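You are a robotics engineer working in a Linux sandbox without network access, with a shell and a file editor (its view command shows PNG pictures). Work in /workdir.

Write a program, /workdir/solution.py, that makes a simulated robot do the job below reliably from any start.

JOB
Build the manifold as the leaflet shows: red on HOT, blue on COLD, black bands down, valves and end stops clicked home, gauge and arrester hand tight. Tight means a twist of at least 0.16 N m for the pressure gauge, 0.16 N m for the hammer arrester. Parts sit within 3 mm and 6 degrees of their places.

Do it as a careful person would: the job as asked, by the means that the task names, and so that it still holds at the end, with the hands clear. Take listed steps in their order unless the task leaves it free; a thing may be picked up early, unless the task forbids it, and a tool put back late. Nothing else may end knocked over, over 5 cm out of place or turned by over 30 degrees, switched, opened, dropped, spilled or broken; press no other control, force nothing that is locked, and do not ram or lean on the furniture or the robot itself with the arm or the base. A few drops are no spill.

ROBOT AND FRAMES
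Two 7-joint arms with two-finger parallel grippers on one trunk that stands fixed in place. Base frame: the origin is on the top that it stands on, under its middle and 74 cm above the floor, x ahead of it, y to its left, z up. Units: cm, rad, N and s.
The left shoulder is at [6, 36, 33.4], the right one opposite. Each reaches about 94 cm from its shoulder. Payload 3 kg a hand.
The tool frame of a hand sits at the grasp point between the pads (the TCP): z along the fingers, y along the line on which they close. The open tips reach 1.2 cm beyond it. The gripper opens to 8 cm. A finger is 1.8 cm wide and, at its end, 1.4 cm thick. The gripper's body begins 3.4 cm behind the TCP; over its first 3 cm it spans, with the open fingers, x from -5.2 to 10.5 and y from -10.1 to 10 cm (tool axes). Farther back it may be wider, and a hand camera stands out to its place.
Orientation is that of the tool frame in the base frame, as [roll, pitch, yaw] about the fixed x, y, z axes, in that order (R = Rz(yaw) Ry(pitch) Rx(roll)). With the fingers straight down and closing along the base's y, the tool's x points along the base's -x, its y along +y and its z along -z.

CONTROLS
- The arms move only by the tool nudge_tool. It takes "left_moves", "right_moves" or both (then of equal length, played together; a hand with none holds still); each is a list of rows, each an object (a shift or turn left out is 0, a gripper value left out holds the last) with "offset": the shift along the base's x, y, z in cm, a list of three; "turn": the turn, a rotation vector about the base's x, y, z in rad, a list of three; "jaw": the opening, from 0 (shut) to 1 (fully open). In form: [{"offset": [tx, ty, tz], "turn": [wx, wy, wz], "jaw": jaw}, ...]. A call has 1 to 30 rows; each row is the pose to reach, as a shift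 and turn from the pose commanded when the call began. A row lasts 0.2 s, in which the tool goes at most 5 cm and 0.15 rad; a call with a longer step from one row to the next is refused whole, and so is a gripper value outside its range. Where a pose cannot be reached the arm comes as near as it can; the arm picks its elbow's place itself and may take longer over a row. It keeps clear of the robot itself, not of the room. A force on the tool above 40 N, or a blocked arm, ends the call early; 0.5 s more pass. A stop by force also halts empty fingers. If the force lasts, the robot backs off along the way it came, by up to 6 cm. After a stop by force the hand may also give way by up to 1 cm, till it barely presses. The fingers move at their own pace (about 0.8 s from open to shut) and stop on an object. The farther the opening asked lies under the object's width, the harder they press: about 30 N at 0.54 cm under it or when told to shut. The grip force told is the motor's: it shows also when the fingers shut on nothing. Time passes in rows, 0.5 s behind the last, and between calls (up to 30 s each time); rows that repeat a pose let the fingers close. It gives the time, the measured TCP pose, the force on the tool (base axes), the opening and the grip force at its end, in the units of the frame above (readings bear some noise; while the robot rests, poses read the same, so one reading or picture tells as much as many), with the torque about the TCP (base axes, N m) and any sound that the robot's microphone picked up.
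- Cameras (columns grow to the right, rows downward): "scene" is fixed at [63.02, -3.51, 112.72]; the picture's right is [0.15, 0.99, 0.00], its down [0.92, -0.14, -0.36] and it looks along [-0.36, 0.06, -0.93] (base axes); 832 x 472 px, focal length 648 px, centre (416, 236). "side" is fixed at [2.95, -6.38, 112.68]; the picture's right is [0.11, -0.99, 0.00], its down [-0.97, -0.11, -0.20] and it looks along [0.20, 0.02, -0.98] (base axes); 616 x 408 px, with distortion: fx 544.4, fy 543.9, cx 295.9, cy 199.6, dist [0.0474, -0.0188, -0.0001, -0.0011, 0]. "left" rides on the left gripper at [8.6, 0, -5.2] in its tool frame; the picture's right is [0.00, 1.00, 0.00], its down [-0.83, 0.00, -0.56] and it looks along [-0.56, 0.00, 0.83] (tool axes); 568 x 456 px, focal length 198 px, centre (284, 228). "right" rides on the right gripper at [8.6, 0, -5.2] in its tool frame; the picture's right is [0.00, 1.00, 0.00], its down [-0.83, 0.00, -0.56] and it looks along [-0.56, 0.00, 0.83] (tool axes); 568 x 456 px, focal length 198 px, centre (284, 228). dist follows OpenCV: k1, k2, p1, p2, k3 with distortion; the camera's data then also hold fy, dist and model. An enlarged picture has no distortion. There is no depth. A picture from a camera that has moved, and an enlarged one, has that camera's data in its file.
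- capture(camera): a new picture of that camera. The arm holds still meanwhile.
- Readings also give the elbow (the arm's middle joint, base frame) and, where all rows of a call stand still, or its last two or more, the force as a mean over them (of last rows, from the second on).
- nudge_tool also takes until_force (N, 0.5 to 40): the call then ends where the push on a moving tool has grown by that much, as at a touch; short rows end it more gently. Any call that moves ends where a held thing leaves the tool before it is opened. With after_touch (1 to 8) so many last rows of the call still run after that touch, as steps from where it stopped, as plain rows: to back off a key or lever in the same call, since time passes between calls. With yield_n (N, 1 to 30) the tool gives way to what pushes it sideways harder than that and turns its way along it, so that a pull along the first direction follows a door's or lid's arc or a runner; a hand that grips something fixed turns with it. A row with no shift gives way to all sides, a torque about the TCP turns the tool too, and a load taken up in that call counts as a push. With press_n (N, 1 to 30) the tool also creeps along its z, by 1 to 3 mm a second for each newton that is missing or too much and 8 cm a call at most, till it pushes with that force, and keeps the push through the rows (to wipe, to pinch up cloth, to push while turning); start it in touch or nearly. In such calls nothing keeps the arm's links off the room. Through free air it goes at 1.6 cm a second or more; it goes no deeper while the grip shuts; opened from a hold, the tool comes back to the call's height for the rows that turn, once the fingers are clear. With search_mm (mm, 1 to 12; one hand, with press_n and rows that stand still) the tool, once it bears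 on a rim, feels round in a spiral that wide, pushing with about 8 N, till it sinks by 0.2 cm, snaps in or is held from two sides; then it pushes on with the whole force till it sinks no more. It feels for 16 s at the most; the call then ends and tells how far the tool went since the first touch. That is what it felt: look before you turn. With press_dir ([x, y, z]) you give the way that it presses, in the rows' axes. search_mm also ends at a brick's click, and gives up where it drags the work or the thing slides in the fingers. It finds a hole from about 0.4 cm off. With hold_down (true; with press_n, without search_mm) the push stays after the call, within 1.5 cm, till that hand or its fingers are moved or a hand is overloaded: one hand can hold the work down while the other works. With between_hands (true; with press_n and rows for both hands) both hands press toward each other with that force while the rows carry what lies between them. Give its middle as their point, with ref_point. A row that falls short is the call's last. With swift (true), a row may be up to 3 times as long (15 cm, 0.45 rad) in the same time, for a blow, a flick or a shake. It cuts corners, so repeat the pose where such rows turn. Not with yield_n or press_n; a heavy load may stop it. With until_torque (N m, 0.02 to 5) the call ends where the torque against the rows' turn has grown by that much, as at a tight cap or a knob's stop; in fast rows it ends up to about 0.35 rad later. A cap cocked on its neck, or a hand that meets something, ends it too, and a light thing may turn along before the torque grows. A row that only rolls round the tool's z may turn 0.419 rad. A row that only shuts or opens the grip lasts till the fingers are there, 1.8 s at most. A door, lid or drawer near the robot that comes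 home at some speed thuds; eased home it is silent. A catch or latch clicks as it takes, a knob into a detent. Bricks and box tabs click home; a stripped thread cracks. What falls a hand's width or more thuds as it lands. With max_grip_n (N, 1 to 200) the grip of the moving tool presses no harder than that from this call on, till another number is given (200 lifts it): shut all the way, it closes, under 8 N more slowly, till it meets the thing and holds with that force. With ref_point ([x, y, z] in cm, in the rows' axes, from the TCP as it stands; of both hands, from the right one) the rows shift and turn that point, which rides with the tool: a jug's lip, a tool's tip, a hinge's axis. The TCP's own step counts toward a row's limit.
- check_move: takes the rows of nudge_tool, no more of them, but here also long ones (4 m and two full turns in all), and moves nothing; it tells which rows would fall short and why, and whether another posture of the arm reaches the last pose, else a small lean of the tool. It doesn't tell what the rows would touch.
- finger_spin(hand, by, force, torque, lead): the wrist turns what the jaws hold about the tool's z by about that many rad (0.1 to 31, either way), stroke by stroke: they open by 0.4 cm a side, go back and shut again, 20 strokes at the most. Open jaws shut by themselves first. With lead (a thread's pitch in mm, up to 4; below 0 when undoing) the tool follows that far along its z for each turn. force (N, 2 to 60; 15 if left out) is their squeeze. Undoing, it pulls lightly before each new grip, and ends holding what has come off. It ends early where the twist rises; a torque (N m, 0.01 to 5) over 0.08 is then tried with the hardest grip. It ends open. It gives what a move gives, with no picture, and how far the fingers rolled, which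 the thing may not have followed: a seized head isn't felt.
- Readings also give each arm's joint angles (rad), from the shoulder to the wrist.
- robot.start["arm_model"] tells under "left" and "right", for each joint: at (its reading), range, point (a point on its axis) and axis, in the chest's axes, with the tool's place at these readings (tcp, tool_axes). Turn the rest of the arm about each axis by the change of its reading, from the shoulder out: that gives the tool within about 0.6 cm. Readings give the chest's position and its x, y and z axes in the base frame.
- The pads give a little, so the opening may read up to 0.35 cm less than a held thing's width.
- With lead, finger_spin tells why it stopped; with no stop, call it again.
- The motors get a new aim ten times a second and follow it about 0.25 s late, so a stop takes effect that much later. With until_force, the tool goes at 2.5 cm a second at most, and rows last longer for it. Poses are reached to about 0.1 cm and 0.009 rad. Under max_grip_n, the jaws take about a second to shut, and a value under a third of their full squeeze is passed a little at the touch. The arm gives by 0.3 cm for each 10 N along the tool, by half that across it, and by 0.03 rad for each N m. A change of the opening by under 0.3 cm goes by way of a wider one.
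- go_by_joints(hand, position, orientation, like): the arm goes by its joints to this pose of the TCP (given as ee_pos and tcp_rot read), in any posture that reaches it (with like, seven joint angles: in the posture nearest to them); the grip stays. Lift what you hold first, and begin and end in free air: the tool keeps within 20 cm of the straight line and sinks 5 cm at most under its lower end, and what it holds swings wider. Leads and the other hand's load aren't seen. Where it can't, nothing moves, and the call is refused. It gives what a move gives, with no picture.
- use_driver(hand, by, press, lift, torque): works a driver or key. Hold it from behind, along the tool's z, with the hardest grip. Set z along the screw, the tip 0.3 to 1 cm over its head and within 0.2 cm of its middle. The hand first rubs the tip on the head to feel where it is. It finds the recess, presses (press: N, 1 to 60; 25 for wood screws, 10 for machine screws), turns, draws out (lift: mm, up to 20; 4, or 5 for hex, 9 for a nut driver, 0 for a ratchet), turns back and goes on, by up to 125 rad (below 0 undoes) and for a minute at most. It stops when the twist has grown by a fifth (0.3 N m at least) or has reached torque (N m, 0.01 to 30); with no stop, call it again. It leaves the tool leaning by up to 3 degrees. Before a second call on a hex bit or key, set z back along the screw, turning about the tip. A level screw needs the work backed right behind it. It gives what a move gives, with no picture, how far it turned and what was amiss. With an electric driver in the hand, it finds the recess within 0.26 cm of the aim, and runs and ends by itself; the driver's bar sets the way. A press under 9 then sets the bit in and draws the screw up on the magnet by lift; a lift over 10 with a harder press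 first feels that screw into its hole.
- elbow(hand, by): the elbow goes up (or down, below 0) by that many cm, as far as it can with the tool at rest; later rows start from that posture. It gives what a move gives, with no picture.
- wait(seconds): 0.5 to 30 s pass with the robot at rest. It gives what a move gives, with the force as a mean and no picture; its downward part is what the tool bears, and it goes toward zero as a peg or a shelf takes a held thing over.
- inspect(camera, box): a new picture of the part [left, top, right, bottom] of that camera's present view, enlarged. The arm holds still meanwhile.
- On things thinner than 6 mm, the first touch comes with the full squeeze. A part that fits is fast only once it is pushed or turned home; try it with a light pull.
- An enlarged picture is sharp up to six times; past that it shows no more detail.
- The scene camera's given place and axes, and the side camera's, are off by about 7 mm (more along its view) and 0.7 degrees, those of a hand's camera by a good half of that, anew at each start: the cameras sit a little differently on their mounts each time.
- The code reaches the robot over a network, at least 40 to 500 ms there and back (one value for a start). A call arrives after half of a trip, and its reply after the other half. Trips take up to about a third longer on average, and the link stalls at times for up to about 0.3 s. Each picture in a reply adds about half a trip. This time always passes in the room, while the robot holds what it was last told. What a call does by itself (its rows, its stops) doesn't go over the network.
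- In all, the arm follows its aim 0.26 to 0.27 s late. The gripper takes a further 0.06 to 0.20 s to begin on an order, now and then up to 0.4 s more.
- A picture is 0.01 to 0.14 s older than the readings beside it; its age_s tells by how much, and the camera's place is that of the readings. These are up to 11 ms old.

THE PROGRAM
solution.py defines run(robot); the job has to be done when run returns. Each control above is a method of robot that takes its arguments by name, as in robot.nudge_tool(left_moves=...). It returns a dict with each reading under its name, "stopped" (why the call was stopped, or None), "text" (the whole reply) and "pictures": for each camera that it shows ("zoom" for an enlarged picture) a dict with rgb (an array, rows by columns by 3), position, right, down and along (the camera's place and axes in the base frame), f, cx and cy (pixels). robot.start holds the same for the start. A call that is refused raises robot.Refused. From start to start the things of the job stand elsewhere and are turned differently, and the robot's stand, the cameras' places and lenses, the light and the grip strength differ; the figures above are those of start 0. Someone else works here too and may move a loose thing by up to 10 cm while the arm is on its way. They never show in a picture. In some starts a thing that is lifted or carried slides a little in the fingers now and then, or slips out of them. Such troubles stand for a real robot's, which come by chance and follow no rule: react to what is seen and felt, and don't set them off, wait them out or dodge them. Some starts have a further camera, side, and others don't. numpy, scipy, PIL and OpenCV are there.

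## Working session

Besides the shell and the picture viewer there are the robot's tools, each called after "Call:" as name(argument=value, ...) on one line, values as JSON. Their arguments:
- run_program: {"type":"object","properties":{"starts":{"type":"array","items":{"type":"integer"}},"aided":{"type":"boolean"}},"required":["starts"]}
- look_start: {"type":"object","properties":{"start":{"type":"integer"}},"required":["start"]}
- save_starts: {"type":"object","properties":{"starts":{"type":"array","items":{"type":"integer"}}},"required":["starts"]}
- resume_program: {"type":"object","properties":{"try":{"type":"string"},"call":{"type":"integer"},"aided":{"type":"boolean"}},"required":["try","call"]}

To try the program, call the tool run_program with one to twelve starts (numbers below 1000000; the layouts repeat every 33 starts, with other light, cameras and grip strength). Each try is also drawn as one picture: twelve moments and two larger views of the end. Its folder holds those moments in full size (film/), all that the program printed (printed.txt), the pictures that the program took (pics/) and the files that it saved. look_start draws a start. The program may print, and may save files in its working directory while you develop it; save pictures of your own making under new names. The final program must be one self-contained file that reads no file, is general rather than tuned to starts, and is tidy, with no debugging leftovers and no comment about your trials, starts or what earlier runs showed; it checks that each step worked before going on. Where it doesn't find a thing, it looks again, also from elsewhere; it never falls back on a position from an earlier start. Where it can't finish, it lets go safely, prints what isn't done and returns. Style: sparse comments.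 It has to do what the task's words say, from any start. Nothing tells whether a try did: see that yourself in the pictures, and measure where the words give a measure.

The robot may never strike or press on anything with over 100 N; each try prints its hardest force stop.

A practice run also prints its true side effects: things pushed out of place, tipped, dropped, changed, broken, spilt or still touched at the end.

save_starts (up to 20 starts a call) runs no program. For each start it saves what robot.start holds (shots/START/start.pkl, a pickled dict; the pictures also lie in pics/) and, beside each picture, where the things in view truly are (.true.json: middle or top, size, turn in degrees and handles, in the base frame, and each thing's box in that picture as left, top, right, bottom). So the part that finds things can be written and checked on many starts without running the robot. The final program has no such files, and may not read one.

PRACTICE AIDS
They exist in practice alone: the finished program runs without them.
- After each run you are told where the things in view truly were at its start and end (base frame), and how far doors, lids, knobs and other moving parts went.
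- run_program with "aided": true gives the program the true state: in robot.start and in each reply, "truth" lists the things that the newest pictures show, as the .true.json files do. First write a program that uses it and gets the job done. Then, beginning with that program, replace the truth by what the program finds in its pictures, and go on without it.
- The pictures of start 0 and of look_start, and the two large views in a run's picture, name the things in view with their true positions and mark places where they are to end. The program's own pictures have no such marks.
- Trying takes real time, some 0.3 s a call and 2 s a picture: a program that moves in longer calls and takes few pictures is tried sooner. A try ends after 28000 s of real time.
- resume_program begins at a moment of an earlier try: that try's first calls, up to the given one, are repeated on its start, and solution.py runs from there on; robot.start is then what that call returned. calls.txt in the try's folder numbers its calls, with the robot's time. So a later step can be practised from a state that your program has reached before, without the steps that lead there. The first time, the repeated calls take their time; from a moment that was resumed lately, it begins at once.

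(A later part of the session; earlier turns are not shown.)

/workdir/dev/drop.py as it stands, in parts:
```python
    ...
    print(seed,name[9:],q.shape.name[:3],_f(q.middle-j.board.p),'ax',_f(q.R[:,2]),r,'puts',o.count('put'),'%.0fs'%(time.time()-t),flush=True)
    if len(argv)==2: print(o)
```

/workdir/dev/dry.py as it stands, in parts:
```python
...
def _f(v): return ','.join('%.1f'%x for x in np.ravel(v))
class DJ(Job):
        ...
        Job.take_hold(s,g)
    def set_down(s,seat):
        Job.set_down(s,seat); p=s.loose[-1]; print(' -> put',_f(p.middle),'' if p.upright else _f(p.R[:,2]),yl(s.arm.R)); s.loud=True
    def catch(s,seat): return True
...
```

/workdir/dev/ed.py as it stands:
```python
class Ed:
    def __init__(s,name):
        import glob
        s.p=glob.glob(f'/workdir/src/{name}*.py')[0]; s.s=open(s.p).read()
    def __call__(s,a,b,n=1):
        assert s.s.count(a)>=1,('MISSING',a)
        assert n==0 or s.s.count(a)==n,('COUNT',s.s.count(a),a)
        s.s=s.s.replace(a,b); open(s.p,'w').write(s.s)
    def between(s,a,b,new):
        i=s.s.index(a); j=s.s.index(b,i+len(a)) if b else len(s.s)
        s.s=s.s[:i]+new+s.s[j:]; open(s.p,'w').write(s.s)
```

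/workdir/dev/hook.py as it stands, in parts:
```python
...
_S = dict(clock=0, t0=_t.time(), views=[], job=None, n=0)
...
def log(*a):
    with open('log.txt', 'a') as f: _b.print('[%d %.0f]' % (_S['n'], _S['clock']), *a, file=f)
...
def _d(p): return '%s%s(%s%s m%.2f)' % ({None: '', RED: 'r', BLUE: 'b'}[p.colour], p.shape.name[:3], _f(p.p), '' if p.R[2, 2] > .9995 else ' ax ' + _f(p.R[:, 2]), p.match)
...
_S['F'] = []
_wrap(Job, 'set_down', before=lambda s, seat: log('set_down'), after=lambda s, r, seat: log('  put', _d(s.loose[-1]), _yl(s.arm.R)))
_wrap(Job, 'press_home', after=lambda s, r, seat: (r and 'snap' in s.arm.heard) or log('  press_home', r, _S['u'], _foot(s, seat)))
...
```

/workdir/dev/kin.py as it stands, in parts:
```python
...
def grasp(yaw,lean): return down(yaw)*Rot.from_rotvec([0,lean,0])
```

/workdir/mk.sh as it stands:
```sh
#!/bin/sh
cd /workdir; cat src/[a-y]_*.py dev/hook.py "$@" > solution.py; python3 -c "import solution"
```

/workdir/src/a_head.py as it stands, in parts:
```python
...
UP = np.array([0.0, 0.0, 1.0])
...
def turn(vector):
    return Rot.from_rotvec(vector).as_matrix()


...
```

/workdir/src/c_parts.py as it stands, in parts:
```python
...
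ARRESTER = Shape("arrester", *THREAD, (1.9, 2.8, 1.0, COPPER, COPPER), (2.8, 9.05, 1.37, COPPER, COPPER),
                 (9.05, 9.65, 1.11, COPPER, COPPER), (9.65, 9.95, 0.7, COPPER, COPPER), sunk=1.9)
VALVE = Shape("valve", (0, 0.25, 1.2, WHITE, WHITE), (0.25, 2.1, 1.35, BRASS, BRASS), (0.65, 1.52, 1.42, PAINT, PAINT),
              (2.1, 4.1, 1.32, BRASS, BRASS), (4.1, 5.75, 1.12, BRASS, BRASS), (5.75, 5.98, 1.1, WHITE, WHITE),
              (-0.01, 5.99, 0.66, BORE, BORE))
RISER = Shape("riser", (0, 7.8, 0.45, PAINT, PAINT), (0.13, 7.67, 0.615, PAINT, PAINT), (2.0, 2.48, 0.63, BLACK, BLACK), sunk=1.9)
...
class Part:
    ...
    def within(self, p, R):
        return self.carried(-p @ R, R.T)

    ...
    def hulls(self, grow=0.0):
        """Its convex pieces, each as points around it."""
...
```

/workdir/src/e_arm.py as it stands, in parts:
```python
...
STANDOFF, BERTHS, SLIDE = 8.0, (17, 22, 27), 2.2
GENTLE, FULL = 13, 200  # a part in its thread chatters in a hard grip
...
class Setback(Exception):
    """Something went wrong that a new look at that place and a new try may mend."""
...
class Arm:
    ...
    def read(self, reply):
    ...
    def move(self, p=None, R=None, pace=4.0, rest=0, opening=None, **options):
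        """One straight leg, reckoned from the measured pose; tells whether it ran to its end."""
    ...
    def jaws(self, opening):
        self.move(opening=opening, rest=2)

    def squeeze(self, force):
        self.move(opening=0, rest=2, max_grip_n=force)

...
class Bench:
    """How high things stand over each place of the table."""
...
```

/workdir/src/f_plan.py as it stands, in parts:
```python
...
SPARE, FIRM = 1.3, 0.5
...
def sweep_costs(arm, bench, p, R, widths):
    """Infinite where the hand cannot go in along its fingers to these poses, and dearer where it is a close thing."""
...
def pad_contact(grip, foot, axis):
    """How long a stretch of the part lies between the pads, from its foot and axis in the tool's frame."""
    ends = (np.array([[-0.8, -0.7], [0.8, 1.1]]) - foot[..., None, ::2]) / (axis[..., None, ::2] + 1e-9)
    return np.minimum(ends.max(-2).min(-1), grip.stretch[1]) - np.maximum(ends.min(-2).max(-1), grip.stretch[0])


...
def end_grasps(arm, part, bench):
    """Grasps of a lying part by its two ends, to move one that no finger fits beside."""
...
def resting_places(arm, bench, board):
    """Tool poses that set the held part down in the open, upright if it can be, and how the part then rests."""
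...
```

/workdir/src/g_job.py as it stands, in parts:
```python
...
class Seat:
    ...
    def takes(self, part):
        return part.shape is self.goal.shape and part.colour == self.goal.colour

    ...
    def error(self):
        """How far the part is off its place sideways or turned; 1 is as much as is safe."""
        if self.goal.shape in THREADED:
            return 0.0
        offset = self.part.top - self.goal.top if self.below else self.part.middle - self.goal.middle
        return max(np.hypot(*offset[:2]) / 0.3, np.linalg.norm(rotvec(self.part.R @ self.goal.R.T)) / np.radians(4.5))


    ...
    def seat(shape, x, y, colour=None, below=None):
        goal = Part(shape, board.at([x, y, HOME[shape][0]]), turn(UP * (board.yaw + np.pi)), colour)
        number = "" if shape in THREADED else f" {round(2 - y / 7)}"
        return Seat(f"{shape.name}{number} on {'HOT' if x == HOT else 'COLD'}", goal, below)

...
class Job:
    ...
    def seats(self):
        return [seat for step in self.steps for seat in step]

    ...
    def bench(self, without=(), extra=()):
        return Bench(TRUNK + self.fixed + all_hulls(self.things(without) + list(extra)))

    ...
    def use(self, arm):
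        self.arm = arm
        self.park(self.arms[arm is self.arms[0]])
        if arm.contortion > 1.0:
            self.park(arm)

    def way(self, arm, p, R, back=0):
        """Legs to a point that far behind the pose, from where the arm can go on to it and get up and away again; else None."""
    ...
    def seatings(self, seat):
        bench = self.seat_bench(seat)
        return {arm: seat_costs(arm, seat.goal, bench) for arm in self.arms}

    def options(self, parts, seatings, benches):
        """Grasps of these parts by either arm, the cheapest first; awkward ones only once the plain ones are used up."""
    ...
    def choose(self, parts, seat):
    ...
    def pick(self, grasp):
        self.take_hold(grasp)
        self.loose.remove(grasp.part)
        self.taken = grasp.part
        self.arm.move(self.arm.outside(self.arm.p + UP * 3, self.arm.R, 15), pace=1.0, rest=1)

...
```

```bash
cd /workdir; python3 - <<'E'
exec(open('/workdir/dev/ed.py').read())
e=Ed('f_')
e('''        heights = height - np.array([0, -1.4, 1.5, 3, 4]) if part.shape in (RISER, ARRESTER) else height
''','''        heights = height - np.array([0, -1.4, 1.5, 3, 4] if part.shape in (RISER, ARRESTER) else [0, 4.4] if part.shape is VALVE else 0)
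''')
e('''    contact = pad_contact(grip, centre - held_axis * height, held_axis)
''','''    proper, contact = (pad_contact(stretch, centre - held_axis * height, held_axis)
                       for stretch in (grip.stretch, (0.25, grip.stretch[1]) if part.shape is VALVE else grip.stretch))
''')
e('''(contact > FIRM + 0.25)''','''(proper > FIRM + 0.25)''')
e('''def pad_contact(grip, foot, axis):
    """How long a stretch of the part lies''','''def pad_contact(stretch, foot, axis):
    """How much of this stretch of a part lies''')
e('''grip.stretch[1]) - np.maximum(ends.min(-2).max(-1), grip.stretch[0])''','''stretch[1]) - np.maximum(ends.min(-2).max(-1), stretch[0])''')
e('''    if axis[2] > -0.9:
        height = np.maximum(height, grip.shoulder + 1.2 * np.abs(held_axis[:, 2]) + 0.9 * np.abs(held_axis[:, 0]))
    height = height[:, None]
''','''    lowest = grip.shoulder + 1.2 * np.abs(held_axis[:, 2]) + 0.9 * np.abs(held_axis[:, 0])
    height = np.where((axis[2] > -0.9) & (height > grip.shoulder), np.maximum(height, lowest), height)[:, None]
''')
e('''np.arange(5) / 3)''','''np.arange(6) * 0.3)''')
e=Ed('g_')
e('''pad_contact(grip, arm.held.p''','''pad_contact(grip.stretch, arm.held.p''')
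e('''    def set_down(self, seat):
        """Puts the held part where it can be taken better, or else back where it was."""''','''    def set_down(self, seat, away_from=()):
        """Puts the held part where it can be taken better, or else back where it was."""''')
e('''        places = []
        for p, R, part in islice(resting_places(arm, self.bench(), self.board), 200):''','''        places = []
        for p, R, part in islice(resting_places(arm, self.bench(), self.board, away_from), 200):''')
e('''        elif seat.surveys < 3:
            seat.surveys += 1
''','''        elif seat.surveys and self.make_room(seat):
            self.tried.clear()
        elif seat.surveys < 3:
            seat.surveys += 1
''')
e('''    def bring_out(self, seat):''','''    def make_room(self, seat):
        """Moves aside a loose part that keeps the hands from the part wanted; tells whether there was one."""
        wanted, bare = [part for part in self.loose if seat.takes(part)], self.bench(self.loose)
        others = {part: Bench(part.hulls()) for part in self.loose if part not in wanted}

        def blockers(grasp):
            return [part for part, bench in others.items() if np.isinf(sweep_costs(grasp.arm, bench, grasp.p[None], grasp.R[None], [grasp.opening]))]

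        crowds = map(blockers, islice(self.options(wanted, self.seatings(seat), dict.fromkeys(wanted, bare)), 0, 200, 5))
        for part in dict.fromkeys(part for crowd in sorted(crowds, key=len) for part in crowd):
            home = next(other for other in self.seats[::-1] if other.takes(part))
            if grasp := self.choose([part], home):
                self.pick(grasp)
                self.set_down(home, wanted)
                return True
        return False

    def bring_out(self, seat):''')
e=Ed('f_')
e('''def resting_places(arm, bench, board):''','''def resting_places(arm, bench, board, away_from):''')
e('''    spots = spots[(np.linalg.norm((spots - arm.shoulder)[:, :2], axis=1) > 17) & (bench.height(openness, spots) > held.shape.radius + 0.8)]
''','''    apart = np.min([np.linalg.norm((spots - point)[:, :2], axis=1) for point in [arm.shoulder] + [part.middle for part in away_from]], 0)
    spots = spots[(apart > 17) & (bench.height(openness, spots) > held.shape.radius + 0.8)]
''')
E
./mk.sh; sed -i "s/    if len(argv)==2: print(o)/    if os.environ.get('V'): print(o)/" dev/drop.py
A=$(grep STUCK v/d0.txt | cut -d' ' -f1 | paste -sd,); B=$(grep STUCK v/d1.txt | cut -d' ' -f1 | paste -sd,); echo $A $B
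(OMP_NUM_THREADS=1 timeout 420 python3 dev/drop.py $A > v/e0.txt 2>&1 &); OMP_NUM_THREADS=1 timeout 420 python3 dev/drop.py $B > v/e1.txt 2>&1; while pgrep -f drop.py >/dev/null; do sleep 2; done; cat v/e0.txt v/e1.txt
```

```text
1,8,11,16,18,22,24,33,36,44,45,59,63,68,73,81,83,89,91 102,112,116,136,138,154,155,160,165,172,180,182
1 352 val -4.9,36.3,3.9 ax -0.0,-0.0,-1.0 ok puts 2 10s
8 45 val -0.5,22.1,3.9 ax -0.0,-0.0,-1.0 ok puts 3 17s
11 337 val -12.4,40.7,2.3 ax 0.1,1.0,0.0 STUCK no valve is in sight and in reach puts 0 4s
16 87 ris 13.1,-14.9,1.5 ax -1.0,0.2,0.0 STUCK no riser is in sight and in reach puts 0 11s
18 61 val -0.6,43.4,3.9 ax -0.0,-0.0,-1.0 ok puts 2 13s
22 47 val 1.9,30.3,3.9 ax -0.0,-0.0,-1.0 ok puts 2 15s
Traceback (most recent call last):
  File "/workdir/dev/drop.py", line 36, in <module>
    try: j.persist(j.fit,seat); r='ok'
         ~~~~~~~~~^^^^^^^^^^^^
  File "/workdir/src/g_job.py", line 513, in persist
    if not action(seat):
           ~~~~~~^^^^^^
  File "/workdir/src/g_job.py", line 529, in fit
    elif seat.surveys and self.make_room(seat):
                          ~~~~~~~~~~~~~~^^^^^^
  File "/workdir/src/g_job.py", line 568, in make_room
    self.set_down(home, wanted)
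    ~~~~~~~~~~~~~^^^^^^^^^^^^^^
TypeError: DJ.set_down() takes 2 positional arguments but 3 were given
Traceback (most recent call last):
  File "/workdir/dev/drop.py", line 36, in <module>
    try: j.persist(j.fit,seat); r='ok'
         ~~~~~~~~~^^^^^^^^^^^^
  File "/workdir/src/g_job.py", line 513, in persist
    if not action(seat):
           ~~~~~~^^^^^^
  File "/workdir/src/g_job.py", line 529, in fit
    elif seat.surveys and self.make_room(seat):
                          ~~~~~~~~~~~~~~^^^^^^
  File "/workdir/src/g_job.py", line 568, in make_room
    self.set_down(home, wanted)
    ~~~~~~~~~~~~~^^^^^^^^^^^^^^
TypeError: DJ.set_down() takes 2 positional arguments but 3 were given
```

```bash
cd /workdir; sed -i 's/def set_down(s,seat):/def set_down(s,seat,*a):/; s/Job.set_down(s,seat);/Job.set_down(s,seat,*a);/' dev/dry.py; sed -i "s/before=lambda s, seat: log('set_down'), after=lambda s, r, seat: log/before=lambda s, seat, *a: log('set_down', len(a)), after=lambda s, r, seat, *a: log/" dev/hook.py; ./mk.sh
(OMP_NUM_THREADS=1 timeout 420 python3 dev/drop.py 24,33,36,44,45,59,63,68,73,81,83,89,91 > v/e0.txt 2>&1 &); OMP_NUM_THREADS=1 timeout 420 python3 dev/drop.py 102,112,116,136,138,154,155,160,165,172,180,182 > v/e1.txt 2>&1; while pgrep -f "python3 dev/drop.p[y] 24" >/dev/null && [ $((n+=1)) -lt 20 ]; do sleep 2; done; cat v/e0.txt v/e1.txt
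```

```text
24 345 val -7.2,37.5,2.3 ax -0.9,-0.4,0.0 ok puts 3 10s
33 61 val -8.8,28.4,3.9 ax -0.0,-0.0,-1.0 ok puts 1 9s
36 345 val -7.4,40.3,2.3 ax -1.0,-0.1,0.0 ok puts 2 6s
44 39 val -16.3,45.2,2.3 ax 0.5,0.9,0.0 STUCK no valve is in sight and in reach puts 0 4s
45 46 ris 8.7,-23.5,1.5 ax 0.1,1.0,0.0 STUCK no riser is in sight and in reach puts 0 6s
59 52 end -1.1,-14.1,2.0 ax 0.8,0.6,0.0 STUCK no end stop is in sight and in reach puts 0 6s
63 352 ris 9.4,-27.1,1.5 ax 0.1,-1.0,0.0 STUCK no riser is in sight and in reach puts 0 7s
68 89 val -10.7,27.1,3.9 ax -0.0,-0.0,-1.0 ok puts 2 14s
73 52 val -8.5,31.8,3.9 ax -0.0,-0.0,-1.0 ok puts 2 10s
81 334 val -8.5,30.8,3.9 ax -0.0,-0.0,-1.0 ok puts 2 11s
83 47 val -12.5,38.0,2.3 ax -0.2,1.0,0.0 ok puts 1 5s
89 51 ris 16.4,-24.9,1.5 ax -0.3,1.0,0.0 STUCK no riser is in sight and in reach puts 0 8s
91 45 val -9.2,24.7,3.9 ax -0.0,-0.0,-1.0 ok puts 2 13s
102 352 val -9.3,41.3,2.3 ax -1.0,0.2,0.0 ok puts 3 9s
112 338 val -11.4,41.0,3.9 ax -0.0,-0.0,-1.0 ok puts 1 8s
116 339 val -6.9,37.6,2.3 ax -0.8,-0.6,0.0 ok puts 2 5s
136 53 val -4.9,46.2,2.3 ax 1.0,-0.0,0.0 ok puts 2 7s
138 36 ris 15.5,-16.8,1.5 ax 0.0,1.0,0.0 STUCK no riser is in sight and in reach puts 0 10s
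154 340 ris 15.4,-18.1,1.5 ax -0.2,1.0,0.0 STUCK no riser is in sight and in reach puts 0 10s
155 335 val -9.7,39.2,2.3 ax 0.2,-1.0,0.0 ok puts 4 13s
160 334 ris 16.1,-26.1,1.5 ax 0.2,1.0,0.0 STUCK no riser is in sight and in reach puts 0 8s
165 33 val -7.0,25.9,2.3 ax -0.3,-1.0,0.0 ok puts 2 10s
172 341 val -4.4,38.3,2.3 ax -0.7,0.7,0.0 ok puts 2 5s
180 339 ris 2.0,-25.7,1.5 ax -0.1,-1.0,0.0 STUCK no riser is in sight and in reach puts 0 7s
182 52 val -4.7,41.7,2.3 ax -0.3,1.0,0.0 ok puts 2 5s
```

```bash
cd /workdir
cat > dev/x_drop.py <<'E'

_pick = Job.pick
def _dpick(self, grasp):
    if 'rg' not in _S:
        _S['rg'] = np.random.default_rng(int(abs(self.arms[0].camera.error.sum()) * 1e6)); _S['seen'] = {}
    _S['cheap'] = False
    _pick(self, grasp)
    rg, shape, arm = _S['rg'], grasp.part.shape, self.arm
    done = sum(seat.fast for seat in self.seats)
    if done in _S['seen'] or not grasp.part.upright or done not in (3, 6, 15, 18) or grasp.part.p[1] < self.board.p[1] - 31:
        return
    _S['seen'][done] = 1
    arm.move(arm.p + UP * rg.uniform(2, 5), rest=1)
    lean = np.arcsin(arm.R[2, 0])
    arm.move(R=arm.R @ turn([0, 0.5 if lean < 0.35 else -0.5, 0]), rest=1)
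    lost, arm.held = arm.load, None
    arm.move(arm.p + UP * 4, pace=1.5, opening=arm.width + 2.5)
    _S['cheap'] = rg.random() < 0.6
    log('TOPPLE', _d(lost), 'cheap', _S['cheap'])
    raise Setback(f"test topple of the {shape.name}", lost.middle)
Job.pick = _dpick
_choose = Job.choose
def _dchoose(self, parts, seat):
    lying = [p for p in parts if not p.upright]
    if _S.get('cheap') and lying:
        for arm in sorted(self.arms, key=lambda a: -a.side * lying[0].p[1]):
            for grasp in islice(end_grasps(arm, lying[0], self.bench(lying[:1])), int(_S['rg'].choice([0, 0, 40])), 60):
                self.use(arm); arm.jaws(grasp.opening)
                if self.way(arm, grasp.p, grasp.R, -STANDOFF * grasp.R[:, 2]):
                    log('ENDWISE', _f(lying[0].within(grasp.p, grasp.R).middle))
                    return grasp
    return _choose(self, parts, seat)
Job.choose = _dchoose
E
./mk.sh dev/x_drop.py; timeout 200 python3 dev/dry.py 048_start340 2>&1 | tail -3
```

```text
048_start340 ok 443 calls 17 s
```

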